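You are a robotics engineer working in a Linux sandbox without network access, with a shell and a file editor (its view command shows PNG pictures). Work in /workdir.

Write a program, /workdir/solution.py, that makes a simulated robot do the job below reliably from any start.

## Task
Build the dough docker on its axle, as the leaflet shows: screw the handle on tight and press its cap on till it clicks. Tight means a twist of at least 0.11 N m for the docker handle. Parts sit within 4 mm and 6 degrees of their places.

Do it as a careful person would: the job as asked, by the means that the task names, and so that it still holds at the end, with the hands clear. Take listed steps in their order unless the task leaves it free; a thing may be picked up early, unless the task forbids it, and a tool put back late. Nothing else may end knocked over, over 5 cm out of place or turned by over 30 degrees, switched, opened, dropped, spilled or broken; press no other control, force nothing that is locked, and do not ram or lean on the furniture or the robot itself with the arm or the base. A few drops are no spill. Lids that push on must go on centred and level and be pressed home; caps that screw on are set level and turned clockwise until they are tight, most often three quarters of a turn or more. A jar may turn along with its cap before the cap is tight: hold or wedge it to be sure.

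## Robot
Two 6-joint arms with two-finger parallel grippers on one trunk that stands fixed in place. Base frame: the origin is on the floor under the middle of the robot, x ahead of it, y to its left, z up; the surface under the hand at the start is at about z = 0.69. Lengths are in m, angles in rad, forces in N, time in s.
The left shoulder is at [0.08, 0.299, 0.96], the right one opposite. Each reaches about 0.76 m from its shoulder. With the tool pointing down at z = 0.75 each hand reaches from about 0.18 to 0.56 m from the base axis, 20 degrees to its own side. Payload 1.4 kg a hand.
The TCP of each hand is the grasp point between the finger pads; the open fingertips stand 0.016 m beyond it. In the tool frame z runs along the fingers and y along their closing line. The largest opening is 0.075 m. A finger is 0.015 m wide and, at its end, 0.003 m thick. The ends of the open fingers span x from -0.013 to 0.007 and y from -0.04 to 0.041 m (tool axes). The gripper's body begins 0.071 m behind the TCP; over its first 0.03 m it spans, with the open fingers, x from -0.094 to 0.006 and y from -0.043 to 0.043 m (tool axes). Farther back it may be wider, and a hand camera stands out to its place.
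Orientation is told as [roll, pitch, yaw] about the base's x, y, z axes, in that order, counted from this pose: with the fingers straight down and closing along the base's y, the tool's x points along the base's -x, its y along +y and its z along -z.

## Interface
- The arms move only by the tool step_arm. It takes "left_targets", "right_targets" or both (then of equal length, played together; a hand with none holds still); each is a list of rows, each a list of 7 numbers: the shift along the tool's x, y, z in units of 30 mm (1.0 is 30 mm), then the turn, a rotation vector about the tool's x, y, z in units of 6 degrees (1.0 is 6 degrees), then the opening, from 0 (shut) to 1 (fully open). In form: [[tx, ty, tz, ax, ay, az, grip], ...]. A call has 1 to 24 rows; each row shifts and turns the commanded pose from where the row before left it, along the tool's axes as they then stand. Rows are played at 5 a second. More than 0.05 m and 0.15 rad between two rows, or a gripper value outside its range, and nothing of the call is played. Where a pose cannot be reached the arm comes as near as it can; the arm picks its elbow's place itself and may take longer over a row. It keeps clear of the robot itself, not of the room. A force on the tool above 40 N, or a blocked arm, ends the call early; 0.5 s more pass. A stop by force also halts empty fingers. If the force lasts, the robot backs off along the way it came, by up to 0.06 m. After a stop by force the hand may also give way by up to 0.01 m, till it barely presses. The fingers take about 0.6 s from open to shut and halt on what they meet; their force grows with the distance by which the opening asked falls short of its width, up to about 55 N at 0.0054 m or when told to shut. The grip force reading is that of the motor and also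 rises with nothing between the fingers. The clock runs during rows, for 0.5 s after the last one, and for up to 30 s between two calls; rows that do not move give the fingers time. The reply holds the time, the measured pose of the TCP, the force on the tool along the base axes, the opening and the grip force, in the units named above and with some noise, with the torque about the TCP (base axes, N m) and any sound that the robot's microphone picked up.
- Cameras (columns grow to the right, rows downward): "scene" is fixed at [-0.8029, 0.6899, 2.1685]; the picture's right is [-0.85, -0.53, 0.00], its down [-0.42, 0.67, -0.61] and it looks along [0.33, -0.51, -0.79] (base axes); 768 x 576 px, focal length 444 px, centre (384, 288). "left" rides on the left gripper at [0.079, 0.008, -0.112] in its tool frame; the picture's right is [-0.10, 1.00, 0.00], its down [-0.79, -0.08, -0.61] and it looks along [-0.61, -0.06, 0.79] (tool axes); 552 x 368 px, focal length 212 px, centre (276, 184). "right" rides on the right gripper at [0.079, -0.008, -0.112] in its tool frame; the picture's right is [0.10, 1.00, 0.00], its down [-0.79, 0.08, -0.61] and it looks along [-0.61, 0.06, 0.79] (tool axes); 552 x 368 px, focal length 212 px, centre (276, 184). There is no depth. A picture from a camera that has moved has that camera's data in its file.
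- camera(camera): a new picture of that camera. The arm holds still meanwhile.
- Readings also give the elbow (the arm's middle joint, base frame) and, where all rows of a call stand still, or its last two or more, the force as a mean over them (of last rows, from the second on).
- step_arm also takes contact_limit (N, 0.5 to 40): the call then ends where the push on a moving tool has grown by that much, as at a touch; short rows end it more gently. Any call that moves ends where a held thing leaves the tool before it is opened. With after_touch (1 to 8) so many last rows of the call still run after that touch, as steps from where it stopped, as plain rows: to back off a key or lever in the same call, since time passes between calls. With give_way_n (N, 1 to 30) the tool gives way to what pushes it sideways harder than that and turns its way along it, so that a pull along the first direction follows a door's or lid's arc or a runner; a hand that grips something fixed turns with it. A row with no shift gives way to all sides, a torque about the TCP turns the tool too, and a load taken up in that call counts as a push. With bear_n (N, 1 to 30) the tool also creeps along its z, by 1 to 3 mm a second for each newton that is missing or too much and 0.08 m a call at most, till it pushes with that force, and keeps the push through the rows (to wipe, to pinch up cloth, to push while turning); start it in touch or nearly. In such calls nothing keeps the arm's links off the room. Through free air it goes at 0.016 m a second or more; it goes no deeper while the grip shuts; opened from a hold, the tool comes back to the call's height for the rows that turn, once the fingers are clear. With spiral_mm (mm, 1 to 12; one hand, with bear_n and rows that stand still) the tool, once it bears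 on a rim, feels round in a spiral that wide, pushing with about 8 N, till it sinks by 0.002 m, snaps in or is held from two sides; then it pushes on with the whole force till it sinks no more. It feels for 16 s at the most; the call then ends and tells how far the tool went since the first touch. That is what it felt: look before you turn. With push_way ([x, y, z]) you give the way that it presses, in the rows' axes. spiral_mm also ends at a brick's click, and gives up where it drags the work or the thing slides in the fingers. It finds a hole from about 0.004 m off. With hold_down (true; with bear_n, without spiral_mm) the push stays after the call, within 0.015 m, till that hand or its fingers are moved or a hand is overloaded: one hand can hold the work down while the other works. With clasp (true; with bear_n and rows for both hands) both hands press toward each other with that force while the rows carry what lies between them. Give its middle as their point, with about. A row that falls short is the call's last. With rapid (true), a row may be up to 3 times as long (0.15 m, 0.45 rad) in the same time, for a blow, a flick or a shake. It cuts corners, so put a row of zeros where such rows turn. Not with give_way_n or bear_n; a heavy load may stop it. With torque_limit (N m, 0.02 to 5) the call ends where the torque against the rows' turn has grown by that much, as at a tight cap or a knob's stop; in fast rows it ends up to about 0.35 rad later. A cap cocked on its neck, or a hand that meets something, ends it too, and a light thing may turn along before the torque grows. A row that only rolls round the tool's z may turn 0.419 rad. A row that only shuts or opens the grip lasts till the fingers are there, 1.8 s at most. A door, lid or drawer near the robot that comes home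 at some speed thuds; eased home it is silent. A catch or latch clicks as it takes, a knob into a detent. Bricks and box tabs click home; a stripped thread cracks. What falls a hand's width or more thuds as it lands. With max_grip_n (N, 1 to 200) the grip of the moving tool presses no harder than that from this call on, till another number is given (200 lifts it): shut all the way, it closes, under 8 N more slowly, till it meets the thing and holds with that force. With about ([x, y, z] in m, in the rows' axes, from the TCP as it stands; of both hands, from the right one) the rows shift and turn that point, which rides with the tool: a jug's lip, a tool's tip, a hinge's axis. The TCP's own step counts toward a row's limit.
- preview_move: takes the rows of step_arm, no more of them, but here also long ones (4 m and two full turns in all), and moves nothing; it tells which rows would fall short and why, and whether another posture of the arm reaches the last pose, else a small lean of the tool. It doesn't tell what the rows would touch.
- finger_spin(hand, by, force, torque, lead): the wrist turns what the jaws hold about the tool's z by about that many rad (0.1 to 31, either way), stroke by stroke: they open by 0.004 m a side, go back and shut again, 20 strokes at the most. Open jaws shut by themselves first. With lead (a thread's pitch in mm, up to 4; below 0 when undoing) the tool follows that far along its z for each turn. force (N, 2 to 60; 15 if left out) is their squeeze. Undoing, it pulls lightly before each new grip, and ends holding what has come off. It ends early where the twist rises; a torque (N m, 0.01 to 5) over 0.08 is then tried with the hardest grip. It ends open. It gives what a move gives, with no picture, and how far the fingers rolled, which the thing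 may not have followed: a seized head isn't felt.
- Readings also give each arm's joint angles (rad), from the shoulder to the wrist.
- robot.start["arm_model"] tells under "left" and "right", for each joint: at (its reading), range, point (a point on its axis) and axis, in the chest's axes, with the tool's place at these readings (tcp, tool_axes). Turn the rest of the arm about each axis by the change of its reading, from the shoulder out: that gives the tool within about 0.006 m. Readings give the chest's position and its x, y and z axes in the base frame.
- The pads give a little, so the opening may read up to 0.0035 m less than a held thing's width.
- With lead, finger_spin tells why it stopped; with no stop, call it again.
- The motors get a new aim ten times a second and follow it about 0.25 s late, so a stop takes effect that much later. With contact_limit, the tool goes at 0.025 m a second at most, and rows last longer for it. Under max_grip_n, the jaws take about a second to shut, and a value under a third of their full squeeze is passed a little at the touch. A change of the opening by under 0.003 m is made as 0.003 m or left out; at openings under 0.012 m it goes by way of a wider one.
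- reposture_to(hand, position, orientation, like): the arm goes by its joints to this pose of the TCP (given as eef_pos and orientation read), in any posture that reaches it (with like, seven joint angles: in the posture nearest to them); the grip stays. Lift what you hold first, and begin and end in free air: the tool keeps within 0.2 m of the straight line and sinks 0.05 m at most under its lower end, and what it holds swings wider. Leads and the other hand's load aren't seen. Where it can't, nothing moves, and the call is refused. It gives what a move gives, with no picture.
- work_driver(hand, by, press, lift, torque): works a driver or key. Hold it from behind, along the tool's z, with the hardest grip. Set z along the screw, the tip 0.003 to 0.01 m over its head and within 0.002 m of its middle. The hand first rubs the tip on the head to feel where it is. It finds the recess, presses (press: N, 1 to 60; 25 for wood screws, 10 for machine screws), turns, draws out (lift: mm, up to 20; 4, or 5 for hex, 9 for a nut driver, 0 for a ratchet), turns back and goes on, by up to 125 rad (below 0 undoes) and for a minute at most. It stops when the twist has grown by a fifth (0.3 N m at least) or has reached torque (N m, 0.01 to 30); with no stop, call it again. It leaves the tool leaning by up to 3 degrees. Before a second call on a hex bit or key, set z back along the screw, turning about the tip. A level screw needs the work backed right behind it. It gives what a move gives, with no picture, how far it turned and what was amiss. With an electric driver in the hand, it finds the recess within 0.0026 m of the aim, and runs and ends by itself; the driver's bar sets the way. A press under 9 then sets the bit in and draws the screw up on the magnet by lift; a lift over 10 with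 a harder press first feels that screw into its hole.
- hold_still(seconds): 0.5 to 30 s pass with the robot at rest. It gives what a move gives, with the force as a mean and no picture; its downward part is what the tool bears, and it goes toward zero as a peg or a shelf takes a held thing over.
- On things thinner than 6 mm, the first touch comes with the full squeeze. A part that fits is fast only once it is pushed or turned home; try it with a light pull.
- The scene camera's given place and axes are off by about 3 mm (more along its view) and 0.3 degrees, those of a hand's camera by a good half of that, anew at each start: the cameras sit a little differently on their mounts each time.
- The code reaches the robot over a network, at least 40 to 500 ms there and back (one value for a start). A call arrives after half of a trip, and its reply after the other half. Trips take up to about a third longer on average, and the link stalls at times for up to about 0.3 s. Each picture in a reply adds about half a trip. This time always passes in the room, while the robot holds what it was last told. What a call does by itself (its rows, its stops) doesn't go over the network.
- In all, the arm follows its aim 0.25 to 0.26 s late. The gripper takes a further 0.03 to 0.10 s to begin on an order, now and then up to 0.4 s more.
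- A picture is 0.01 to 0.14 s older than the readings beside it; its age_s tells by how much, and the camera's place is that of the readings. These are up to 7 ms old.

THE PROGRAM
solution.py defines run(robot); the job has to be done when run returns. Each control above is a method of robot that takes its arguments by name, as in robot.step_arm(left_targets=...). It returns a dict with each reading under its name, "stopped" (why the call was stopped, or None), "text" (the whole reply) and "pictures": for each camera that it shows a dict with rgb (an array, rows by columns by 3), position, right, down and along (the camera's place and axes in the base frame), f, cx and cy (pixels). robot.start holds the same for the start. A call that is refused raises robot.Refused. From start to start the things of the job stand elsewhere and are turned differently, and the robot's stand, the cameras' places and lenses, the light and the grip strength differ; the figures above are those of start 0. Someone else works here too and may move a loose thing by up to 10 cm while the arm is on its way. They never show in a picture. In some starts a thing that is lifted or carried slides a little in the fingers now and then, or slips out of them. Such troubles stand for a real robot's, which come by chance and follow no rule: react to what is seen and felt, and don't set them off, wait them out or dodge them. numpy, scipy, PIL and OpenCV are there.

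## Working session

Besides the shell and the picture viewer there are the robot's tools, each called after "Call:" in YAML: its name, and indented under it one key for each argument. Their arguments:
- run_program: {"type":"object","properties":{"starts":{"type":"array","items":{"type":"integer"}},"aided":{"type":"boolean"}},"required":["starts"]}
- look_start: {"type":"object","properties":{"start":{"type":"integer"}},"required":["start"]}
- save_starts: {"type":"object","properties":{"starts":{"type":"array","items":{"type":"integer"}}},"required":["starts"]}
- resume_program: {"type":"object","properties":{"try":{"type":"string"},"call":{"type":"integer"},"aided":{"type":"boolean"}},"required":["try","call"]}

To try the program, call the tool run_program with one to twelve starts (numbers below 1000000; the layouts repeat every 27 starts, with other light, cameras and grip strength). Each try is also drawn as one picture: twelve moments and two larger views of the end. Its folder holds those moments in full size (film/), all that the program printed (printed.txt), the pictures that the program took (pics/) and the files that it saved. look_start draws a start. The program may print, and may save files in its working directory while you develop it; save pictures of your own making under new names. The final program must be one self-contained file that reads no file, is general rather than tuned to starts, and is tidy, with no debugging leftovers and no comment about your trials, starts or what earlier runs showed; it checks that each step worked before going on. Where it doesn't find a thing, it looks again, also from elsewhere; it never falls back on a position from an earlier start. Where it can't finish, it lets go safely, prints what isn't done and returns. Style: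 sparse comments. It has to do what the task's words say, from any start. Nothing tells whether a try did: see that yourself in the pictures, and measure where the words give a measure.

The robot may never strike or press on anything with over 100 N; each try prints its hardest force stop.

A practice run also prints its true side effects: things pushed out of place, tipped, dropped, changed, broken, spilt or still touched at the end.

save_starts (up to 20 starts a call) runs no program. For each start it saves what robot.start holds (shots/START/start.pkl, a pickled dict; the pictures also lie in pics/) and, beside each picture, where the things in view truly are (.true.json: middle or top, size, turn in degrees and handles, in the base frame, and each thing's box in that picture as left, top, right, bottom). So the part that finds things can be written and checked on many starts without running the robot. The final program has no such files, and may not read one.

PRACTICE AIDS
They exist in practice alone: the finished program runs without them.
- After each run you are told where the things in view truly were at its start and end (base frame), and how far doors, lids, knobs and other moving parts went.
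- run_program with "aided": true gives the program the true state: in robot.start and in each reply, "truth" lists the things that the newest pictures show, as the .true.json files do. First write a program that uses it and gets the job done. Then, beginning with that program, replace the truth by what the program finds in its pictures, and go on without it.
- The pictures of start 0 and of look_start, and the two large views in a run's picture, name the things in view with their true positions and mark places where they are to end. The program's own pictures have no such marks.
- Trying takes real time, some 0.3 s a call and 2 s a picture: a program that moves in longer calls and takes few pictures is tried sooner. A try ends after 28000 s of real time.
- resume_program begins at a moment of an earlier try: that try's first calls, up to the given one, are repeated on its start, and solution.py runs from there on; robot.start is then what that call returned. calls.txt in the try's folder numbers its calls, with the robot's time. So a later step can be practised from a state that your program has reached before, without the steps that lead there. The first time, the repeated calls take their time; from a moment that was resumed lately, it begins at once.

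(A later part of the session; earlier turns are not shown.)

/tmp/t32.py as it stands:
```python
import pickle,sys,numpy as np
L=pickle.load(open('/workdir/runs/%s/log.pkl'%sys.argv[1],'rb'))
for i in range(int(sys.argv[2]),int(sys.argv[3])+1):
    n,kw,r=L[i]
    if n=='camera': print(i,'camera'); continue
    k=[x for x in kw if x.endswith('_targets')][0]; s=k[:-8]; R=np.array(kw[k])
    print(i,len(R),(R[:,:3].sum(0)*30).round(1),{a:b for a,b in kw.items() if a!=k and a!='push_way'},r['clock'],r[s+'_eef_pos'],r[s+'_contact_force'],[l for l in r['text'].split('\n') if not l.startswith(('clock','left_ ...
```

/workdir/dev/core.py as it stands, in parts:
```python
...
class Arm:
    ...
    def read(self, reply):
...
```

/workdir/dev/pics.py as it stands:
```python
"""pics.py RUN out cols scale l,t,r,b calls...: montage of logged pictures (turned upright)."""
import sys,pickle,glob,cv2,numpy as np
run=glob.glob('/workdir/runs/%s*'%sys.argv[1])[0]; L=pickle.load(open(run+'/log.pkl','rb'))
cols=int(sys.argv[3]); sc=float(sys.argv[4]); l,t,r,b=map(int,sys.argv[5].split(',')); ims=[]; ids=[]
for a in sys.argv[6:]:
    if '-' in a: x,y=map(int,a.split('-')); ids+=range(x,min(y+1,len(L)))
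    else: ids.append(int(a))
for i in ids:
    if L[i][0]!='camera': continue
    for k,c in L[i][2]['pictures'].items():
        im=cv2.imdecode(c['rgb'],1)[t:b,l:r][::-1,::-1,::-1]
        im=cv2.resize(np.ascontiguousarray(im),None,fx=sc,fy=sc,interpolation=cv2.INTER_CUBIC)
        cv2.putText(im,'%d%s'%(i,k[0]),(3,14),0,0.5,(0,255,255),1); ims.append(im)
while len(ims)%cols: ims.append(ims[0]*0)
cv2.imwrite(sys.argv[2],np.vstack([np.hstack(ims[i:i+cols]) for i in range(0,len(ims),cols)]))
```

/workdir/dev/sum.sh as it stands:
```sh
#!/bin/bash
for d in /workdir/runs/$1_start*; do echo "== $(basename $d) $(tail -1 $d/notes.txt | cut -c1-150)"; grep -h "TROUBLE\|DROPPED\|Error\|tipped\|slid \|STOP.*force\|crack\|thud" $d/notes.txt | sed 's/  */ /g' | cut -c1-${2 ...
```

```bash
cd /workdir; dev/sum.sh 025 140 14
```

```text
== 025_start35 [1475] END ['thread a wheel', 'thread a flange', 'set the handle on', 'tighten it', 'set the cap on', 'press it home']
[60] tipped 0.4422 [0.5661 0.417 0.6995] TRUE wheel d=[ 2.1 -2. -1.5] yaw -125.0 tilt 22
[322] STOP step_arm stopped in row 1 (left hand): the force on the tool passed its limit at 40 N (the readings are from after the stop); the
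[322] TROUBLE the wheel was not gripped well
[583] slid TRUE wheel d=[-60.5 -3. 5.5] yaw -129.0 tilt 21
[585] tipped 0.4165 [0.5703 0.4184 0.6981] TRUE wheel d=[ 4.3 -0.6 -2.9] yaw -129.0 tilt 21
[598] slid TRUE wheel d=[-81.2 -46.4 8.4] yaw -130.0 tilt 15
[602] tipped 0.5958 [0.5748 0.4166 0.6963] TRUE wheel d=[ 4.8 -1.4 -1.7] yaw -130.0 tilt 15
[616] slid TRUE wheel d=[-85.8 -2.6 7.6] yaw -127.0 tilt 16
[618] tipped 0.5382 [0.5729 0.4182 0.6974] TRUE wheel d=[ 4.9 -1.8 -1.6] yaw -127.0 tilt 16
[634] slid TRUE wheel d=[-79.7 -44.6 7.3] yaw -127.0 tilt 15
[638] tipped 0.5628 [0.5744 0.4159 0.6969] TRUE wheel d=[ 5.4 -2.1 -2.1] yaw -127.0 tilt 15
[652] slid TRUE wheel d=[-73.1 41.6 7.4] yaw -129.0 tilt 17
[652] TROUBLE the wheel could not be brought to the axle
[655] tipped 0.5557 [0.5719 0.4186 0.6982] TRUE wheel d=[ 5.9 -2.4 -0.8] yaw -129.0 tilt 17
== 025_start37 [1378] END []
[493] TROUBLE the wheel could not be brought to the axle
[967] TROUBLE the wheel is not where it was
[1011] tipped 0.6098 [0.6594 0.3067 0.6991] TRUE wheel d=[-7.6 5.7 -0.9] yaw 109.0 tilt 20
[1029] TROUBLE the hand falls short
[1305] TROUBLE the cap is not where it was
== 025_start39 [1029] END []
[84] TROUBLE the flange is not where it was
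[201] TEXT step_arm heard: thud | stopped in row 15 (left hand): the held thing left the tool; the commanded pose is now the measured one
[201] TROUBLE the wheel slipped out of the fingers
[235] TROUBLE the fingers do not get down beside the wheel
[508] TEXT step_arm heard: thud | stopped in row 16 (left hand): the held thing left the tool; the commanded pose is now the measured one
[508] TROUBLE the wheel slipped out of the fingers
[546] TROUBLE the fingers do not get down beside the wheel
[578] TROUBLE the fingers do not get down beside the wheel
[666] slid TRUE wheel d=[46.7 3. 0.5] yaw -27.0 tilt 0
[757] slid TRUE flange d=[23.9 -2.4 0.5] yaw 144.0 tilt 0
[769] slid TRUE flange d=[ 5.3 -9.5 0.5] yaw 146.0 tilt 0
[993] TROUBLE the cap is not where it was
== 025_start44 [876] END []
[572] slid TRUE ring d=[3.3 3.6 0. ] yaw -19.0 tilt 0
[814] TROUBLE the cap is not where it was
== 025_start46 [781] END []
[510] TROUBLE the fingers do not get down beside the wheel
== 025_start47 [764] END []
[493] slid TRUE wheel d=[-10.5 -13.2 0.5] yaw -74.0 tilt 0
[711] slid TRUE flange d=[ 69.7 -100.9 -71. ] yaw -88.0 tilt 0
== 025_start48 [1141] END []
[61] tipped 0.6355 [0.6562 0.3124 0.7041] TRUE wheel d=[ 3.2 0.4 -0.9] yaw -59.0 tilt 30
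[112] TROUBLE the wheel is not where it was
[678] slid TRUE wheel d=[-20.5 3.8 0.8] yaw -55.0 tilt 0
[1077] TROUBLE the cap does not go on
== 025_start49 [1608] END ['set the cap on', 'press it home']
[258] TROUBLE the spacer is not where it was
[434] TROUBLE the spacer is not where it was
[851] TROUBLE the cap is not where it was
[912] TROUBLE the hand falls short
[916] TROUBLE the cap is not where it was
[1094] TROUBLE no cap was found
[1222] TROUBLE no cap was found
[1350] TROUBLE no cap was found
[1478] TROUBLE no cap was found
[1606] TROUBLE no cap was found
== 025_start50 [899] END []
[260] TROUBLE the spacer is not where it was
[422] TROUBLE the spacer is not where it was
[833] slid TRUE flange d=[ 66.7 -145.1 -71. ] yaw -118.0 tilt 0
[836] TROUBLE the cap is not where it was
== 025_start51 [757] END []
[714] slid TRUE flange d=[113.9 54.1 -71. ] yaw -92.0 tilt 0
== 025_start52 [925] END []
[315] TEXT step_arm heard: thud | stopped in row 11 (left hand): the held thing left the tool; the commanded pose is now the measured one
[315] TROUBLE the wheel slipped out of the fingers
[342] TROUBLE the fingers do not get down beside the wheel
[538] TROUBLE the fingers do not get down beside the wheel
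[594] slid TRUE ring d=[ 5.6 -1.8 0. ] yaw 12.0 tilt 0
== 025_start53 [546] END ['thread a spacer', 'thread a wheel', 'thread a flange', 'set the handle on', 'tighten it', 'set the cap on', 'press it home']
[534] TROUBLE the spacer is not where it was
[544] TROUBLE a spacer cannot be reached
[544] TROUBLE a spacer cannot be reached
[544] TROUBLE a spacer cannot be reached
[544] TROUBLE a spacer cannot be reached
[544] TROUBLE a spacer cannot be reached
[544] TROUBLE a spacer cannot be reached
[544] TROUBLE a spacer cannot be reached
```

```bash
cd /workdir; f=runs/025_start35/notes.txt; awk -F'[][]' '$2>=295 && $2<=330' $f | grep -v "solid\|look " | sed 's/  */ /g' | cut -c1-260; echo ......; awk -F'[][]' '$2>=565 && $2<=617' $f | grep -v "solid\|look " | sed 's/  */ /g' | cut -c1-300
```

```text
[295] mate (-1.0 1.1 6.4) (0.5 0.2 5.2) 8.3/0/0.8/[-1.0 0.7] 3.0/4/0.3/[-0.7 0.4] 0.7/2/0.4/[-0.1 0.0] -1.6/0/0.5/[-0.5 0.4]
[296] lower 0.857 [0.9482 0.3581 1.4943] [-0.1 0.6 1.4]
[299] stacked spacer 1.0 TRUE ring d=[ 1.6 -1.2 -0.5] yaw 84.0 tilt 0
[299] plan wheel [0.253 0.3506 0.7066] 0.0143 ('left', 0.9207, 0.0)
[299] plan wheel [0.2764 0.4457 0.7065] 0.0179 ('left', 1.3505, 0.38)
[302] target 0.466 (np.True_, array([-0.0651, 0.3793]))
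[309] land (-0.2 -5.4 5.7) (-0.3 0.5 7.9) 10.4/2/1.6/[-4.3 -2.5] 6.8/6/1.8/[-3.3 -1.9] 6.4/18/6.1/[-0.1 -0.0]
[309] landed [-0.5507 0.1791 8.7311] tip -0.6 [-0.3 0. 6.1] TRUE wheel d=[ 2.5 -0.1 0.5] yaw 34.0 tilt 0
[312] target 0.6253 (np.True_, array([-0.5264, 0.225 ]))
[312] touch -0.593
[312] seen [ 2.4893 -3.1298 14.554 ] 9.6376
[320] land (0.0 0.0 0.0) (0.2 0.1 4.9) (0.2 -5.8 6.6) (0.1 3.2 10.2) (0.1 -0.8 8.7) 11.4/3/1.3/[-3.9 -2.3] 8.1/5/0.7/[-3.2 -1.9] 6.8/14/4.5/[-1.1 -0.7] 6.6/19/5.9/[-0.0 0.1]
[320] landed [-0.952 1.2615 4.2324] tip -0.4 [0. 0.2 5.9] TRUE wheel d=[ 3.9 2.5 -0.9] yaw 32.0 tilt 1
[321] target 0.7202 (np.True_, array([ 0.5353, -1.0259]))
[321] seen [0.685 0.468 3.9082] -0.6403
[322] STOP step_arm stopped in row 1 (left hand): the force on the tool passed its limit at 40 N (the readings are from after the stop); the commanded pose is now the measured one
[322] TEXT step_arm stopped in row 1 (left hand): the force on the tool passed its limit at 40 N (the readings are from after the stop); the commanded pose is now the measured one
[322] shut 0.035 [0.7962 1.2499 4.5561] [-0.9 -0.9 2.9]
[322] TROUBLE the wheel was not gripped well
[324] plan wheel [0.2529 0.3506 0.7066] 0.0145 ('left', 0.9207, 0.0)
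[324] plan wheel [0.5661 0.417 0.703 ] -1.0 ()
[324] plan wheel [0.3729 0.533 0.7066] 0.022 ('left', 0.8039, 0.38)
[326] target 0.4165 (np.True_, array([-0.1495, 0.2166]))
[330] land (0.1 -7.9 13.9) (0.1 -0.6 7.8) 7.1/1/3.0/[-4.5 -3.2] 6.8/19/5.3/[-0.2 0.0]
[330] landed [-1.0949 0.5032 8.8694] tip -0.2 [-0.6 -1.1 5.3] TRUE wheel d=[3.1 0. 0.6] yaw 89.0 tilt 0
......
[565] lower 0.8875 [0.4112 0.2165 1.0608] [0.1 0.6 0.4]
[568] stacked spacer 1.0 TRUE ring d=[ 2. -1.9 0.5] yaw 22.0 tilt 0
[568] plan wheel [0.5661 0.417 0.703 ] -1.0 ()
[568] slide plan [0.5661 0.417 0.703 ] 0.022 ('left', array([ 0.4238, 0.098 , -0.9004]), array([-0.06 , 0. , 0.0035]))
[571] target 0.6874 (np.True_, array([-0.5013, -0.5454]))
[573] target 0.7442 (np.True_, array([-0.9856, -0.3043]))
[577] hook (0.3 -9.1 23.2) (0.0 4.3 13.3) (-0.0 0.1 9.0) 10.9/6/3.1/[-4.1 -0.9] 10.4/21/5.5/[-0.2 -0.0]
[577] hooked [0.013 0.0603 0.297 ] [-3.5 0.1 5.5] TRUE wheel d=[ 0.5 -3. 2. ] yaw -125.0 tilt 21
[578] drawn [25.6102 2.1682 -8.1933] [ 2.7 -0.1 1.7]
[583] slid TRUE wheel d=[-60.5 -3. 5.5] yaw -129.0 tilt 21
[583] search wheel [0.5055 0.416 0.702 ]
[585] tipped 0.4165 [0.5703 0.4184 0.6981] TRUE wheel d=[ 4.3 -0.6 -2.9] yaw -129.0 tilt 21
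[585] plan wheel [0.5703 0.4184 0.703 ] -1.0 ()
[585] slide plan [0.5703 0.4184 0.703 ] 0.022 ('left', array([ 0.3757, 0.2192, -0.9004]), array([-0.0779, -0.045 , 0.0035]))
[587] target 0.6922 (np.True_, array([-0.1103, -4.3886]))
[589] target 0.7774 (np.True_, array([-0.1946, -0.5383]))
[592] hook (0.6 -9.7 22.5) (0.6 -0.9 9.7) 11.1/7/2.6/[-4.4 -1.0] 10.7/21/5.4/[-0.1 -0.0]
[592] hooked [-0.9457 0.4114 0.5708] [-2.2 -1. 5.4] TRUE wheel d=[ 0.7 -2.4 2.9] yaw -129.0 tilt 21
[594] drawn [29.2694 15.0368 -8.1185] [3.2 1. 2.5]
[598] slid TRUE wheel d=[-81.2 -46.4 8.4] yaw -130.0 tilt 15
[598] search wheel [0.4888 0.3716 0.702 ]
[600] search wheel [0.4888 0.3716 0.702 ]
[602] tipped 0.5958 [0.5748 0.4166 0.6963] TRUE wheel d=[ 4.8 -1.4 -1.7] yaw -130.0 tilt 15
[602] plan wheel [0.5748 0.4166 0.703 ] -1.0 ()
[602] slide plan [0.5748 0.4166 0.703 ] 0.022 ('left', array([ 0.4337, -0.0335, -0.9004]), array([-0.09 , 0. , 0.0035]))
[604] target 0.8384 (np.True_, array([-0.0065, -6.0363]))
[606] target 0.804 (np.True_, array([0.3769, 2.3975]))
[610] hook (-1.1 -13.2 22.1) (-1.0 -1.2 7.4) 8.0/6/2.6/[-4.6 -1.1] 7.8/16/4.1/[-0.1 0.2] 7.6/19/4.7/[0.1 0.0]
[610] hooked [-2.125 -1.2644 -2.5271] [-1.8 -0.5 4.7] TRUE wheel d=[ 2.2 -0.6 5.1] yaw -130.0 tilt 14
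[612] drawn [36.4167 2.8352 -8.5016] [ 3.6 -0.1 3.3]
[616] slid TRUE wheel d=[-85.8 -2.6 7.6] yaw -127.0 tilt 16
[616] search wheel [0.4822 0.4174 0.702 ]
```

```bash
cd /workdir; f=runs/025_start53/notes.txt; grep "new spacer\|^\[[0-9]*\] spacer" $f | cut -c1-150; awk -F'[][]' '$2>=520' $f | grep -v "look " | sed 's/  */ /g' | cut -c1-200 | head -30; echo; f=runs/025_start49/notes.txt; grep "new cap\|^\[[0-9]*\] cap" $f | cut -c1-150;  awk -F'[][]' '$2>=840 && $2<=925' $f | grep -v "solid\|look " | sed 's/  */ /g' | cut -c1-200 | head -50
```

```text
[14]    new spacer [ 0.478  -0.0498  0.706 ] 0.4316
[14]    new spacer [0.5678 0.03   0.706 ] 0.4126
[14]    new spacer [ 0.5583 -0.0401  0.706 ] 0.4917
[14]    new spacer [ 0.4921 -0.119   0.706 ] 0.4826
[14]    new spacer [ 0.5714 -0.1092  0.706 ] 0.4207
[38] spacer 9 [ 0.4795 -0.0497  0.706 ] 0.0 TRUE ring d=[0.5 0.3 0. ] yaw 80.0 tilt 0
[38] spacer 7 [0.5694 0.0301 0.706 ] 0.0 TRUE ring d=[ 0.4  0.1 -0. ] yaw -56.0 tilt 0
[38] spacer 8 [ 0.5598 -0.0398  0.706 ] 0.0 TRUE ring d=[0.8 0.2 0. ] yaw -22.0 tilt 0
[38] spacer 8 [ 0.4943 -0.1198  0.706 ] 0.0 TRUE ring d=[ 0.3  0.2 -0. ] yaw 114.0 tilt 0
[38] spacer 8 [ 0.5738 -0.11    0.706 ] 0.0 TRUE ring d=[-0.2  0.  -0. ] yaw 12.0 tilt 0
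[55]    new spacer [0.5124 0.1281 0.706 ] 0.6352
[544]    new spacer [0.5074 0.1221 0.706 ] 0.6144
[521] hover (0, 0) [0.4538 0.1342 0.919 ] TRUE axle d=[-5.2 -5.8 0. ] yaw -90.0 tilt 0
[524] mate (1.4 1.1 8.0) (-1.0 0.7 7.9) (-0.9 0.9 8.0) (-0.8 0.8 8.0) (-0.8 0.9 8.1) 10.2/3/1.0/[-0.9 0.3] 0.6/0/0.8/[-1.3 0.3] -0.0/4/1.3/[-0.1 0.1]
[525] lower 0.879 [-0.1115 -0.4985 0.7382] [ 0.3 -0.4 1.3]
[528] stacked wheel 0.0 TRUE wheel d=[-5.2 -5.8 0. ] yaw 119.0 tilt 0
[528] plan spacer [0.5073 0.1212 0.706 ] -0.0077 ('left', 0.8999, 0.0)
[528] slide plan [0.5073 0.1212 0.706 ] 0.0088 ('right', array([ 0.167 , 0.6479, -0.7432]), array([ 0. , -0.09, 0. ]))
[532] solid block 0.5884 [ 0.4 -1.2]
[532] target 0.5158 (np.True_, array([ 1.5048, -3.6215]))
[534] solid block 0.5828 [-6.1 6.1]
[534] target 0.6495 (False, array([10.6307, 17.4354]))
[534] TROUBLE the spacer is not where it was
[536] search spacer [0.5073 0.1212 0.702 ]
[541] solid handle 0.4269 [-0.3 0.5]
[541] search spacer [0.5073 0.1212 0.702 ]
[544] new spacer [0.5074 0.1221 0.706 ] 0.6144
[544] plan spacer [0.5068 0.1214 0.706 ] -0.0082 ('left', 0.8999, 0.0)
[544] slide plan [0.5068 0.1214 0.706 ] 0.0059 ('right', array([ 0.1666, 0.648 , -0.7432]), array([ 0. , -0.09, -0. ]))
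[544] TROUBLE a spacer cannot be reached
[544] plan spacer [0.5068 0.1214 0.706 ] -0.0082 ('left', 0.8999, 0.0)
[544] slide plan [0.5068 0.1214 0.706 ] 0.0059 ('right', array([ 0.1666, 0.648 , -0.7432]), array([ 0. , -0.09, -0. ]))
[544] TROUBLE a spacer cannot be reached
[544] plan spacer [0.5068 0.1214 0.706 ] -0.0082 ('left', 0.8999, 0.0)
[544] slide plan [0.5068 0.1214 0.706 ] 0.0059 ('right', array([ 0.1666, 0.648 , -0.7432]), array([ 0. , -0.09, -0. ]))
[544] TROUBLE a spacer cannot be reached
[544] plan spacer [0.5068 0.1214 0.706 ] -0.0082 ('left', 0.8999, 0.0)
[544] slide plan [0.5068 0.1214 0.706 ] 0.0059 ('right', array([ 0.1666, 0.648 , -0.7432]), array([ 0. , -0.09, -0. ]))
[544] TROUBLE a spacer cannot be reached
[544] plan spacer [0.5068 0.1214 0.706 ] -0.0082 ('left', 0.8999, 0.0)
[544] slide plan [0.5068 0.1214 0.706 ] 0.0059 ('right', array([ 0.1666, 0.648 , -0.7432]), array([ 0. , -0.09, -0. ]))
[544] TROUBLE a spacer cannot be reached

[12]    new cap [ 0.4455 -0.0679  0.708 ] 0.5936
[36] cap 10 [ 0.4465 -0.0719  0.708 ] 0.0 TRUE ring d=[-74.5 -16.9   2. ] yaw 173.0 tilt 0
[188]    new cap [ 0.4334 -0.0749  0.708 ] 0.5586
[310]    new cap [ 0.4278 -0.0452  0.708 ] 0.6294
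[842] STOP step_arm stopped in row 6 (left hand): the torque grew by the amount asked; the commanded pose is now the measured one
[842] TEXT step_arm stopped in row 6 (left hand): the torque grew by the amount asked; the commanded pose is now the measured one
[842] stroke 0.2006 0.1061 2 [ 0.7501 0.3305 -0.421 ] 0.0255 [-1.2 1.2 -0.4] [0.15 0.02 0.02]
[846] tight [0.4499 0.0332 0.9421] 0.16 TRUE handle d=[-9.1 -6.8 0.1] yaw 9.0 tilt 0
[846] plan cap [ 0.43 -0.0587 0.7077] 0.0167 ('right', 1.8575, 0.5)
[851] target 0.6671 (False, array([-6.9588, -7.7122]))
[851] TROUBLE the cap is not where it was
[851] plan cap [ 0.4426 -0.0748 0.708 ] 0.0215 ('left', 0.3447, 0.45)
[856] target 0.6649 (np.True_, array([1.7645, 2.4713]))
[863] land (-0.7 -0.8 0.5) (1.6 0.2 -0.5) (-0.0 0.5 -0.7) (0.5 0.5 -1.5) (0.7 0.7 -1.0) (-0.3 -0.4 -1.1) (0.3 0.1 -2.3) (0.4 0.1 -1.6) (0.4 0.1 -1.3) (0.2 -0.5 -2.6) (0.3 -0.6 -1.2) (-0.3 -0.2 -1.4) (
[863] landed [-1.6601 -1.4886 -0.6138] tip 0.7 [-2.9 2.3 5.7] TRUE flange d=[ -14.5 -113.5 -70.9] yaw -102.0 tilt 0
[864] target 0.7229 (np.True_, array([-0.6672, 0.6028]))
[864] touch 0.6124
[864] seen [ 0.6336 -0.5059 -1.2564] 0.2497
[865] shut 0.0243 [ 1.2215 -0.95 -1.2668] [-1.5 1.1 6.3]
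[867] held 0.7415 [ 1.063 0.2525 -0. ] 0.0 0.2618 w 0.0243 TRUE flange d=[ -16.1 -115.1 -17. ] yaw -102.0 tilt 0
[870] held 0.7636 [-0.1005 0.185 -0. ] 0.0 0.2618 w 0.0243 TRUE cap d=[-9. -7.3 0.7] yaw 25.0 tilt 1
[872] held 0.7774 [-1.9175 -1.3266 0. ] 0.0 0.2618 w 0.0243 TRUE cap d=[-12.1 -6.2 1. ] yaw 25.0 tilt 0
[874] hover (0, 0.0045) [0.4499 0.0329 0.9422] TRUE axle d=[-9.1 -7.1 0. ] yaw -93.0 tilt 0
[876] gauge (-2.7 -1.2 5.9) (-1.3 0.6 8.4) (-0.7 0.8 8.8) 9.8/3/2.2/[0.2 -0.2] 9.3/21/3.5/[0.1 -0.1]
[876] gauged 0.3266
[879] held 0.7566 [1.9384 1.1713 0. ] 0.0 0.2618 w 0.0243 TRUE cap d=[-9.5 -7.1 1.4] yaw 26.0 tilt 0
[881] held 0.7685 [-1.8665 -1.1989 -0. ] 0.0 0.2618 w 0.0243 TRUE cap d=[-12.2 -6.3 1. ] yaw 25.0 tilt 0
[883] hover (0, 0) [0.4499 0.0328 0.9422] TRUE axle d=[-9.1 -7.2 0. ] yaw -93.0 tilt 0
[887] mate (1.2 -1.1 5.6) (1.0 -0.3 6.1) (0.4 -0.2 6.1) 3.7/5/1.9/[0.3 -0.0] 3.5/10/1.6/[0.1 -0.1] 3.4/14/2.2/[0.1 -0.1] 3.0/16/3.1/[0.4 -0.2]
[890] held 0.7788 [1.82 1.3251 0. ] 0.0 0.2618 w 0.0243 TRUE cap d=[-10. -6.9 1.6] yaw 25.0 tilt 1
[892] held 0.8169 [-1.7181 -1.3325 0. ] 0.0 0.2618 w 0.0243 TRUE cap d=[-11.9 -6.4 1.1] yaw 26.0 tilt 0
[893] hover (0.0025, 0) [0.4498 0.0327 0.9423] TRUE axle d=[-9.2 -7.3 0. ] yaw -93.0 tilt 0
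[898] mate (0.7 -1.2 5.9) (0.6 0.2 8.0) 3.2/2/2.5/[0.7 -0.4] 3.1/7/2.2/[0.1 -0.0] 2.9/12/2.2/[0.0 0.0] 2.8/16/3.4/[0.0 -0.1] 2.6/21/2.3/[0.1 -0.0]
[901] held 0.7681 [1.7159 1.3359 0. ] 0.0 0.2618 w 0.0243 TRUE cap d=[-9.9 -7.1 1.2] yaw 25.0 tilt 0
[903] held 0.7935 [-0.143 -0.3079 0. ] 0.0 0.2618 w 0.0243 TRUE cap d=[-10. -6.7 0.6] yaw 25.0 tilt 0
[903] hover (-0.0025, 0) [0.4498 0.0326 0.9424] TRUE axle d=[-9.2 -7.4 0. ] yaw -93.0 tilt 0
[906] mate (0.8 0.5 6.0) 3.0/4/0.1/[-0.0 0.0] 2.6/9/2.1/[-0.0 -0.0] -2.8/2/2.3/[0.2 -0.2]
[907] TEXT step_arm heard: snap
[908] pushed 1 [0.4543 0.0299 0.9751] [-2.3 0.9 2.8]
[912] TROUBLE the hand falls short
[912] plan cap [ 0.4322 -0.0786 0.7079] 0.022 ('left', -0.7943, 0.45)
[916] target 0.7733 (False, array([-4.174 , -8.7653]))
[916] TROUBLE the cap is not where it was
[916] search cap [ 0.4322 -0.0786 0.702 ]
[921] search cap [ 0.4322 -0.0786 0.702 ]
[923] search cap [ 0.3478 -0.1064 0.702 ]
[925] search cap [ 0.3478 -0.1064 0.702 ]
```

```bash
cd /workdir; show(){ awk -F'[][]' -v a=$2 -v b=$3 '$2>=a && $2<=b' runs/025_start$1/notes.txt | grep -v "solid\|look \|target" | sed 's/  */ /g' | cut -c1-${4:-210}; echo; }; show 39 208 235; show 46 488 510; show 52 320 342; python3 /tmp/t32.py 025_start49 907 912 | cut -c1-250; python3 /tmp/t32.py 025_start37 1022 1030 | cut -c1-200
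```

```text
[210] land (0.4 -7.7 12.0) (0.5 -0.9 8.5) 7.3/0/1.6/[-6.8 -0.1] 6.9/20/6.8/[-0.4 0.0]
[210] landed [-1.7624 0.1218 9.0613] tip -0.1 [-0.9 -0.3 6.8] TRUE wheel d=[ 5. -4.2 0.5] yaw -28.0 tilt 0
[214] touch -0.0581
[214] seen [ 2.1176 1.1488 13.369 ] 8.9286
[220] land (0.0 0.0 0.0) (0.0 0.7 2.2) (0.0 0.9 4.1) (0.6 -4.5 8.9) (0.6 -2.3 9.8) (0.6 -2.1 9.9) (0.6 1.2 11.6) (0.6 0.7 11.6) 12.0/0/0.8/[-5.3 -0.1] 11.4/19/6.7/[-0.4 0.0]
[220] landed [3.5788 1.6067 8.8081] tip 4.4 [-0.7 0.1 6.7] TRUE wheel d=[ 5. -4.2 -0.5] yaw -28.0 tilt 1
[221] seen [4.1021 1.6664 8.7669] 4.3616
[227] land (0.6 1.0 4.4) (0.6 1.4 7.5) (0.6 1.1 7.3) (0.6 -0.6 6.4) (0.5 -0.3 9.3) 11.7/6/3.0/[-3.6 -0.1] 11.3/20/6.6/[-0.1 -0.1]
[227] landed [2.8377 1.1138 8.7223] tip 4.3 [0.1 0.6 6.6] TRUE wheel d=[ 3.5 -4.1 -0.5] yaw -28.0 tilt 1
[228] seen [2.452 0.9549 8.7186] 4.2867
[235] land (0.3 -0.7 4.3) (-0.1 -0.1 5.1) (0.0 -0.2 5.9) (0.0 -0.1 6.0) (0.0 -0.0 6.1) (0.0 0.0 8.9) 11.7/7/3.3/[-3.6 0.1] 11.3/20/6.4/[-0.1 -0.1]
[235] landed [3.0416 0.907 8.7504] tip 4.3 [-0.3 0.6 6.4] TRUE wheel d=[ 3.9 -4.1 -0.5] yaw -28.0 tilt 1
[235] TROUBLE the fingers do not get down beside the wheel

[491] land (-0.1 -5.5 4.5) (0.2 0.0 5.6) 9.6/3/0.7/[-3.9 -1.4] 6.5/1/1.1/[-4.4 -1.6] 6.3/19/7.8/[-0.3 -0.2]
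[491] landed [-1.1259 1.0822 7.4351] tip -0.7 [-0.9 0.4 7.8] TRUE wheel d=[ 2.3 -5. 0.5] yaw -160.0 tilt 0
[494] touch -0.7454
[494] seen [ 2.5736 -3.4913 12.5042] 8.9664
[498] land (0.0 0.0 0.0) (0.1 0.5 3.9) (-1.3 -6.1 4.3) (-0.7 -0.1 5.2) 11.4/16/6.6/[-1.2 -0.4]
[498] landed [ 3.4928 -4.4605 8.1141] tip 4.4 [-0.2 0.5 6.6] TRUE wheel d=[ 2.2 -4.8 -0.8] yaw -160.0 tilt 0
[499] seen [ 3.2705 -4.5132 7.8159] 4.3906
[504] land (-0.9 -4.5 4.9) (-0.5 -0.9 5.5) 11.2/13/6.2/[-1.5 -0.7] 11.2/19/6.7/[-0.1 0.0]
[504] landed [ 3.0349 -3.8775 7.731 ] tip 4.2 [-0.9 0.7 6.7] TRUE wheel d=[ 2.2 -4.6 -0.5] yaw -160.0 tilt 0
[505] seen [ 3.59 -4.1967 7.7349] 4.1794
[510] land (-0.5 -6.8 4.9) (-0.4 0.7 6.3) 11.4/10/3.7/[-2.6 -1.0] 11.4/19/6.4/[-0.1 -0.1]
[510] landed [ 4.0794 -4.7755 7.9919] tip 4.4 [0.6 0.5 6.4] TRUE wheel d=[ 2.8 -3.9 -0.5] yaw -160.0 tilt 0
[510] TROUBLE the fingers do not get down beside the wheel

[323] land (-1.1 -14.4 13.6) (-1.1 0.6 8.6) 11.6/0/0.8/[-4.1 -1.4] 8.7/6/1.7/[-2.8 -1.1] 7.8/14/5.5/[-0.3 0.1]
[323] landed [ 2.0007 -1.7047 9.7162] tip 0.8 [ 0.3 -1.1 5.5] TRUE wheel d=[-16. 2.7 -0.5] yaw -109.0 tilt 0
[327] touch 0.6039
[327] seen [ 3.6317 -3.0948 12.193 ] 7.9462
[331] land (0.0 0.0 0.0) (-0.1 -1.1 1.3) (0.3 -1.3 3.3) (-0.6 -4.2 7.9) (-0.5 -0.5 9.3) 13.5/1/0.1/[-2.3 -0.5] 11.2/9/5.0/[-1.5 -0.6] 10.7/17/6.6/[-0.3 0.3]
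[331] landed [ 4.9777 -2.7986 8.0206] tip 3.7 [-0.2 -0.3 6.6] TRUE wheel d=[-15.9 2.9 -1.1] yaw -108.0 tilt 4
[332] seen [ 4.6029 -3.605 8.2655] 3.5941
[336] land (-0.5 1.8 3.6) (-0.5 -2.4 6.3) (-0.4 0.7 7.5) 11.9/3/2.3/[-1.9 -0.6] 11.0/15/5.1/[-0.3 0.2]
[336] landed [ 5.7844 -3.6325 8.6132] tip 4.0 [ 0.2 -1.5 5.1] TRUE wheel d=[-16.5 2.5 -0.4] yaw -109.0 tilt 1
[337] seen [ 6.6525 -3.4184 8.5958] 3.9806
[342] land (0.8 3.1 4.0) (0.8 -0.1 6.3) (0.9 -0.4 8.0) (0.5 0.1 8.1) 12.2/3/1.5/[-2.2 -1.1] 11.3/15/6.6/[-0.4 0.2]
[342] landed [ 5.7172 -2.8766 8.8374] tip 4.3 [-0.2 -0.2 6.6] TRUE wheel d=[-16.7 1.6 -0.4] yaw -109.0 tilt 1
[342] TROUBLE the fingers do not get down beside the wheel

907 8 [0. 0. 0.] {'bear_n': 15} 1951.6 [0.4638, 0.0362, 0.9902] [-0.3, 0.4, 12.3] ["left joints allow a turn about the tool's z of: [1.745, -2.269]", 'heard: snap']
908 8 [0. 0. 0.] {'bear_n': 1} 1953.8 [0.4632, 0.0356, 0.9904] [-2.3, 0.9, 2.8] ["left joints allow a turn about the tool's z of: [1.745, -2.269]"]
909 2 [0. 0. 0.] {} 1955.0 [0.4586, 0.0389, 0.9768] [-0.9, 1.2, -0.9] ["left joints allow a turn about the tool's z of: [1.745, -2.269]"]
910 12 [ 44.4  -2.4 -34.2] {} 1958.0 [0.4186, 0.0788, 0.9751] [2.1, -0.2, 0.7] ["left joints allow a turn about the tool's z of: [1.745, -2.443]"]
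911 8 [ -5.4  -0.7 -13.4] {} 1960.2 [0.4178, 0.0794, 0.988] [2.5, -0.6, 0.4] ["left joints allow a turn about the tool's z of: [1.745, -2.443]"]
912 7 [-0.7  1.4 -1.7] {} 1962.2 [0.4175, 0.0799, 0.988] [1.0, -1.2, 0.1] ["left joints allow a turn about the tool's z of: [1.745, -2.443]"]
1022 3 [-0.7 -0.   1.9] {} 2124.7 [0.664, 0.3034, 0.7205] [-1.3, -0.4, 3.6] ["left joints allow a turn about the tool's z of: [2.094, -2.094]"]
1023 4 [ 2.7 -0.2  1.3] {} 2126.1 [0.664, 0.3039, 0.7201] [-3.0, 0.1, 4.9] ["left joints allow a turn about the tool's z of: [2.094, -2.094]"]
1024 24 [ 11.9   2.6 -84.5] {'bear_n': 2} 2131.5 [0.6453, 0.3052, 0.7281] [4.7, 0.6, 5.1] ["left joints allow a turn about the tool's z of: [2.094, -2.094]"]
1025 4 [ 2.8  0.1 -2.8] {'bear_n': 2} 2132.9 [0.6391, 0.3052, 0.7292] [3.7, 0.1, 5.4] ["left joints allow a turn about the tool's z of: [2.094, -2.094]"]
1026 camera
1027 12 [-57.   -3.7 -34.9] {} 2136.0 [0.6057, 0.3034, 0.7338] [2.5, -0.2, 0.6] ["left joints allow a turn about the tool's z of: [2.094, -2.094]"]
1028 13 [-64.    3.3  -3.3] {} 2139.2 [0.6332, 0.3051, 0.773] [2.7, -0.2, -1.2] ["left joints allow a turn about the tool's z of: [2.094, -2.094]"]
1029 7 [-6.  -0.4 -0.8] {} 2141.2 [0.6347, 0.3044, 0.7781] [2.2, 0.4, -2.0] ["left joints allow a turn about the tool's z of: [2.094, -2.094]"]
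1030 24 [ 56.5  -0.8 -30.1] {} 2146.6 [0.5987, 0.2978, 0.7977] [-4.3, -0.4, -0.4] ["left joints allow a turn about the tool's z of: [2.443, -1.745]"]
```

```bash
cd /workdir; python3 dev/pics.py 025_start53 /tmp/a.png 3 1.6 116,40,436,270 532 534 544; python3 dev/pics.py 025_start49 /tmp/b.png 3 3.2 196,110,356,225 867 870 872 879 881 903; python3 -c "
import cv2,numpy as np
a=cv2.imread('/tmp/a.png');b=cv2.imread('/tmp/b.png');cv2.imwrite('/tmp/v141.png',np.vstack([a,b]))"
```

```text
(no output)
```

View /tmp/v141.png

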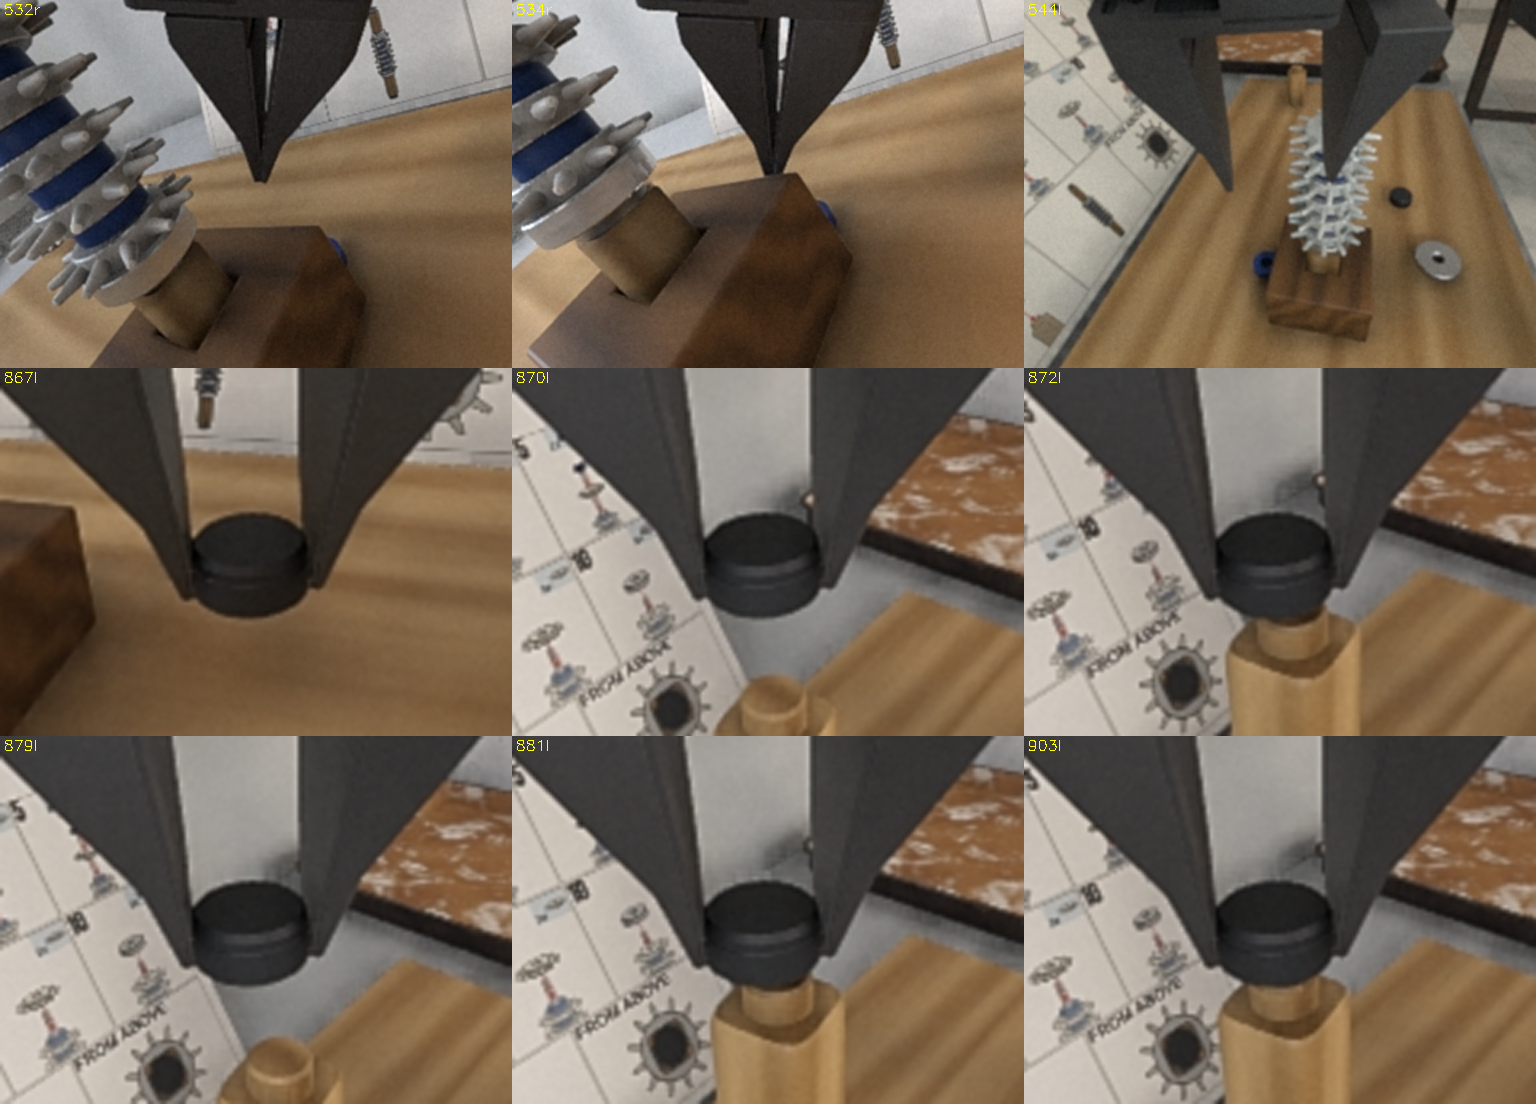

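```bash
cd /workdir; python3 dev/pics.py 025_start39 /tmp/a.png 3 3.2 196,110,356,225 214 221 228; python3 dev/pics.py 025_start46 /tmp/b.png 3 3.2 196,110,356,225 494 499 505;  python3 dev/pics.py 025_start52 /tmp/c.png 3 3.2 196,110,356,225 327 332 337; python3 -c "
import cv2,numpy as np
cv2.imwrite('/tmp/v142.png',np.vstack([cv2.imread('/tmp/%s.png'%k) for k in 'abc']))"; for s in "39 203 208" "46 480 488" "52 316 321"; do set -- $s; awk -F'[][]' -v a=$2 -v b=$3 '$2>=a && $2<=b' runs/025_start$1/notes.txt | grep "plan" | tail -2; done;  awk -F'[][]' '$2>=330 && $2<=495' runs/025_start37/notes.txt | grep "plan\|put\|shut\|TROUB\|stacked" | sed 's/  */ /g' | cut -c1-120
```

```text
[203] plan wheel [0.3977 0.2973 0.7065] 0.022 ('left', -0.2376, 0.38)
[481] plan wheel [0.2452 0.3366 0.7065] 0.0148 ('left', 1.1043, 0.0)
[332] shut 0.0247 [ 0.3875 -0.6339 0.4072] [-1.9 1.2 6.6]
[351] stacked spacer 1.0 TRUE ring d=[-5.9 2.6 -0.5] yaw -20.0 tilt 0
[351] plan wheel [0.3504 0.0276 0.7065] 0.0094 ('left', -2.8074, 0.0)
[351] plan wheel [0.4338 0.2307 0.7066] 0.022 ('left', -0.4327, 0.38)
[369] shut 0.0323 [ 2.8792 -0.6183 3.9603] [-1.5 -0.7 7.4]
[371] put [ 0.3232 -0.0498 0.7065] -0.9255 0.022
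[381] plan wheel [ 0.3177 -0.0434 0.7065] 0.022 ('left', -0.9303, 0.38)
[398] shut 0.0319 [ 1.739 -1.4492 4.2202] [-0.7 0.7 6.9]
[400] put [ 0.3235 -0.0497 0.7065] -0.9248 0.022
[409] plan wheel [ 0.3194 -0.0452 0.7065] 0.022 ('left', -0.8971, 0.38)
[425] shut 0.0323 [ 2.5362 -2.1384 4.8931] [-0.4 1.1 6.6]
[427] put [ 0.3237 -0.0497 0.7065] -0.9244 0.022
[436] plan wheel [ 0.3182 -0.0455 0.7065] 0.022 ('left', -0.9245, 0.38)
[454] shut 0.0327 [ 2.4587 -2.4565 4.7802] [-1.8 2.1 6.6]
[456] put [ 0.324 -0.0497 0.7065] -0.924 0.022
[465] plan wheel [ 0.3197 -0.0468 0.7065] 0.022 ('left', -0.9295, 0.38)
[482] shut 0.0319 [ 0.2403 -2.0733 4.5509] [0.8 1.1 6.8]
[484] put [ 0.324 -0.0497 0.7065] -0.924 0.022
[493] TROUBLE the wheel could not be brought to the axle
[493] plan wheel [ 0.3155 -0.0452 0.7065] 0.022 ('left', -0.905, 0.38)
```

View /tmp/v142.png

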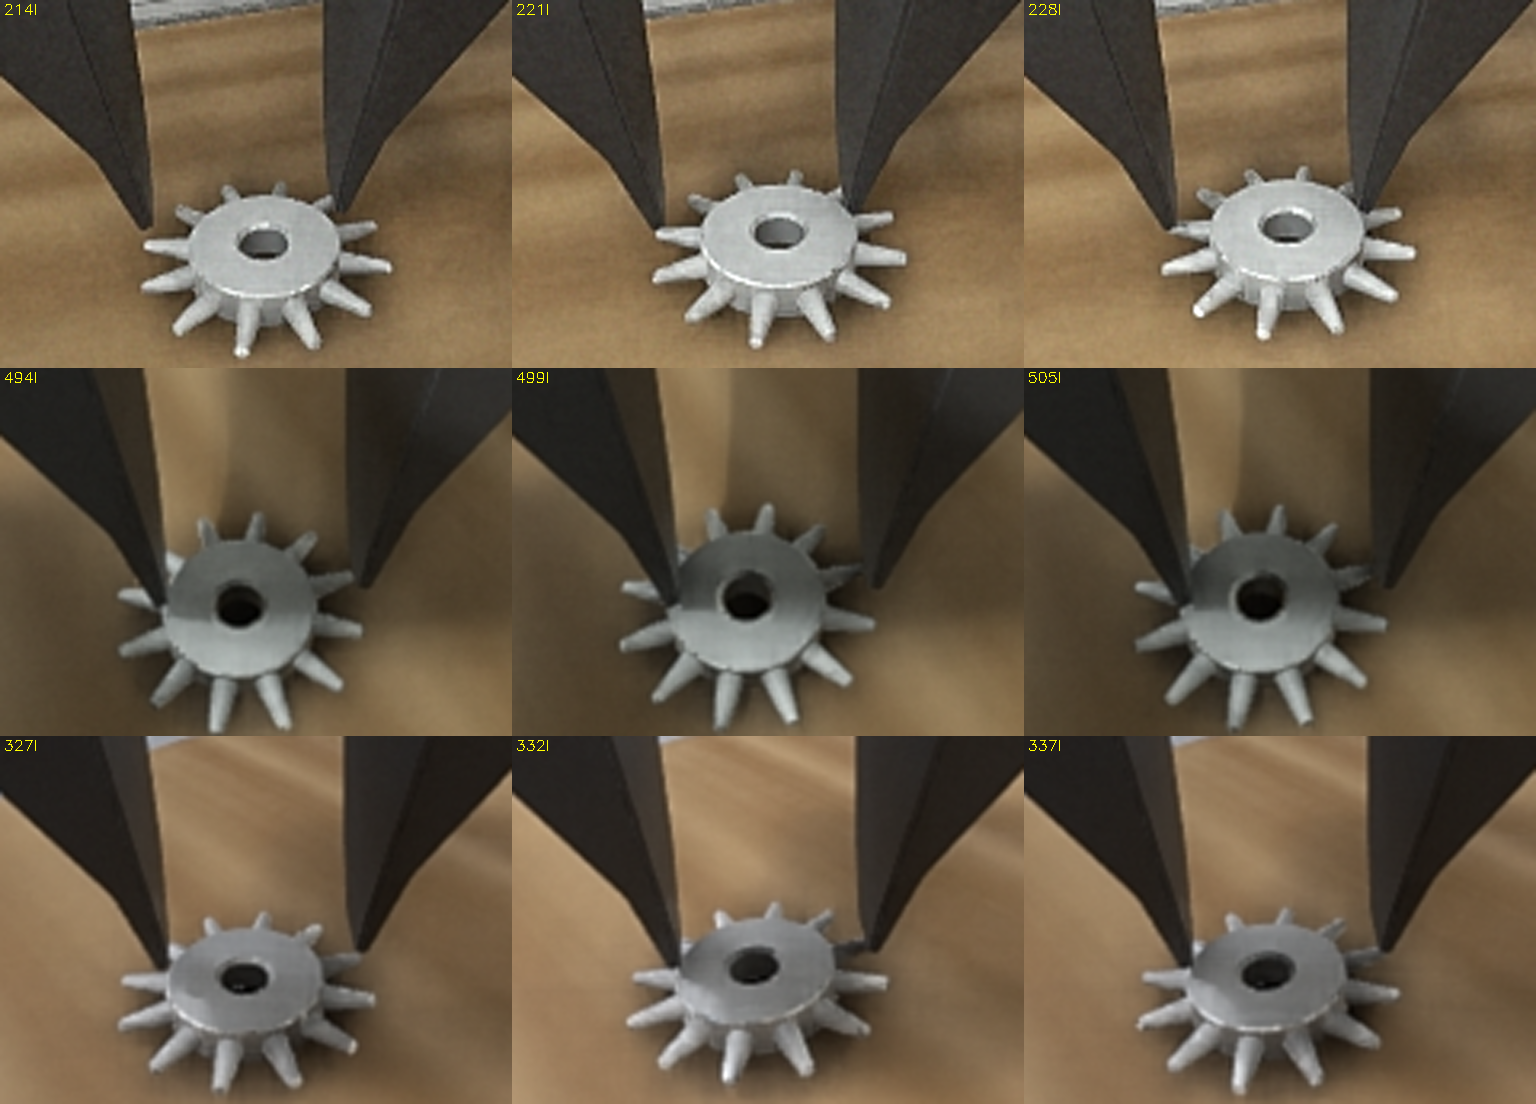

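```bash
cd /workdir; cat > /tmp/t33.py <<'E'
import re,glob,numpy as np,pickle
for d in sorted(glob.glob('runs/025_*')+glob.glob('runs/021_*')):
    L=open(d+'/notes.txt').read().split('\n'); ys={'left':[],'right':[]}; first=False
    for i,l in enumerate(L):
        if '] shut' in l: first=True
        if ' held ' in l and first and 'TRUE' in l and not 'handle' in l:
            v=re.findall(r'-?\d+\.?\d*',l.split('held')[1])[:4]; first=False
            side=next(x for x in L[i:] if '] look' in x).split()[2]
            ys[side].append((float(v[2]),float(v[3]) if 0 else float(v[1])))
    print(d[5:],*['%s n=%d y %.1f+-%.1f x %.1f+-%.1f |'%(s,len(v),np.median(np.array(v)[:,0]),np.std(np.array(v)[:,0]),np.median(np.array(v)[:,1]),np.std(np.array(v)[:,1])) for s,v in ys.items() if v])
E
python3 /tmp/t33.py
```

```text
021_start29 left n=16 y 1.5+-0.2 x 0.2+-1.7 | right n=6 y -0.1+-0.4 x 1.2+-0.5 |
021_start31 left n=16 y 1.1+-0.4 x 0.8+-2.5 | right n=5 y -1.5+-0.1 x 1.2+-0.7 |
021_start32 left n=15 y -0.6+-0.2 x 0.2+-1.0 | right n=1 y -0.1+-0.0 x 0.5+-0.0 |
021_start33 left n=11 y -0.1+-0.3 x 0.2+-2.2 | right n=2 y -1.3+-1.0 x -2.9+-2.7 |
021_start34 left n=15 y 2.1+-0.2 x 0.3+-2.2 | right n=6 y -1.1+-0.2 x 1.3+-0.3 |
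021_start36 left n=16 y -0.1+-0.3 x -0.1+-1.5 | right n=1 y 1.9+-0.0 x 1.5+-0.0 |
021_start38 left n=15 y -0.7+-0.2 x -0.3+-1.4 | right n=1 y 0.7+-0.0 x 1.1+-0.0 |
021_start40 left n=16 y 1.0+-0.2 x 0.3+-1.0 | right n=5 y -0.2+-0.3 x 0.1+-0.7 |
021_start41 left n=16 y -0.2+-0.3 x 0.1+-2.5 | right n=5 y 0.4+-0.4 x 0.7+-0.7 |
021_start42 left n=16 y -0.8+-0.3 x -0.6+-0.8 | right n=5 y 1.5+-0.2 x 0.3+-0.6 |
021_start43 left n=16 y -1.0+-0.1 x 0.8+-1.2 | right n=5 y -1.8+-0.1 x 1.1+-0.5 |
021_start45 left n=16 y -1.5+-0.3 x 0.2+-0.7 | right n=1 y -0.9+-0.0 x 0.4+-0.0 |
025_start35 left n=15 y 0.8+-0.3 x 0.2+-1.0 |
025_start37 left n=27 y -0.4+-0.2 x -0.3+-0.9 | right n=6 y -0.5+-0.3 x 0.6+-3.0 |
025_start39 left n=20 y 3.2+-0.4 x 0.6+-1.8 |
025_start44 left n=16 y 1.0+-0.1 x -0.3+-0.8 | right n=4 y 2.0+-0.2 x 0.6+-0.6 |
025_start46 left n=17 y -1.4+-0.4 x -0.2+-0.8 |
025_start47 left n=16 y 0.6+-0.1 x -0.1+-1.5 | right n=1 y -1.6+-0.0 x 0.3+-0.0 |
025_start48 left n=17 y -2.7+-0.5 x -0.3+-1.5 | right n=6 y 0.8+-0.3 x 0.3+-0.5 |
025_start49 left n=16 y 0.2+-0.2 x -0.1+-0.9 | right n=5 y -0.3+-0.3 x -7.3+-4.1 |
025_start50 left n=16 y -1.0+-0.4 x -0.2+-2.0 | right n=3 y -1.4+-0.1 x 0.6+-0.3 |
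025_start51 left n=16 y -0.9+-0.3 x -0.5+-0.8 | right n=1 y 1.2+-0.0 x 0.6+-0.0 |
025_start52 left n=17 y -1.5+-0.3 x -0.2+-1.3 | right n=1 y 1.5+-0.0 x -0.1+-0.0 |
025_start53 left n=12 y -0.2+-0.5 x 0.3+-0.6 | right n=3 y -1.4+-0.2 x 0.4+-0.6 |
```

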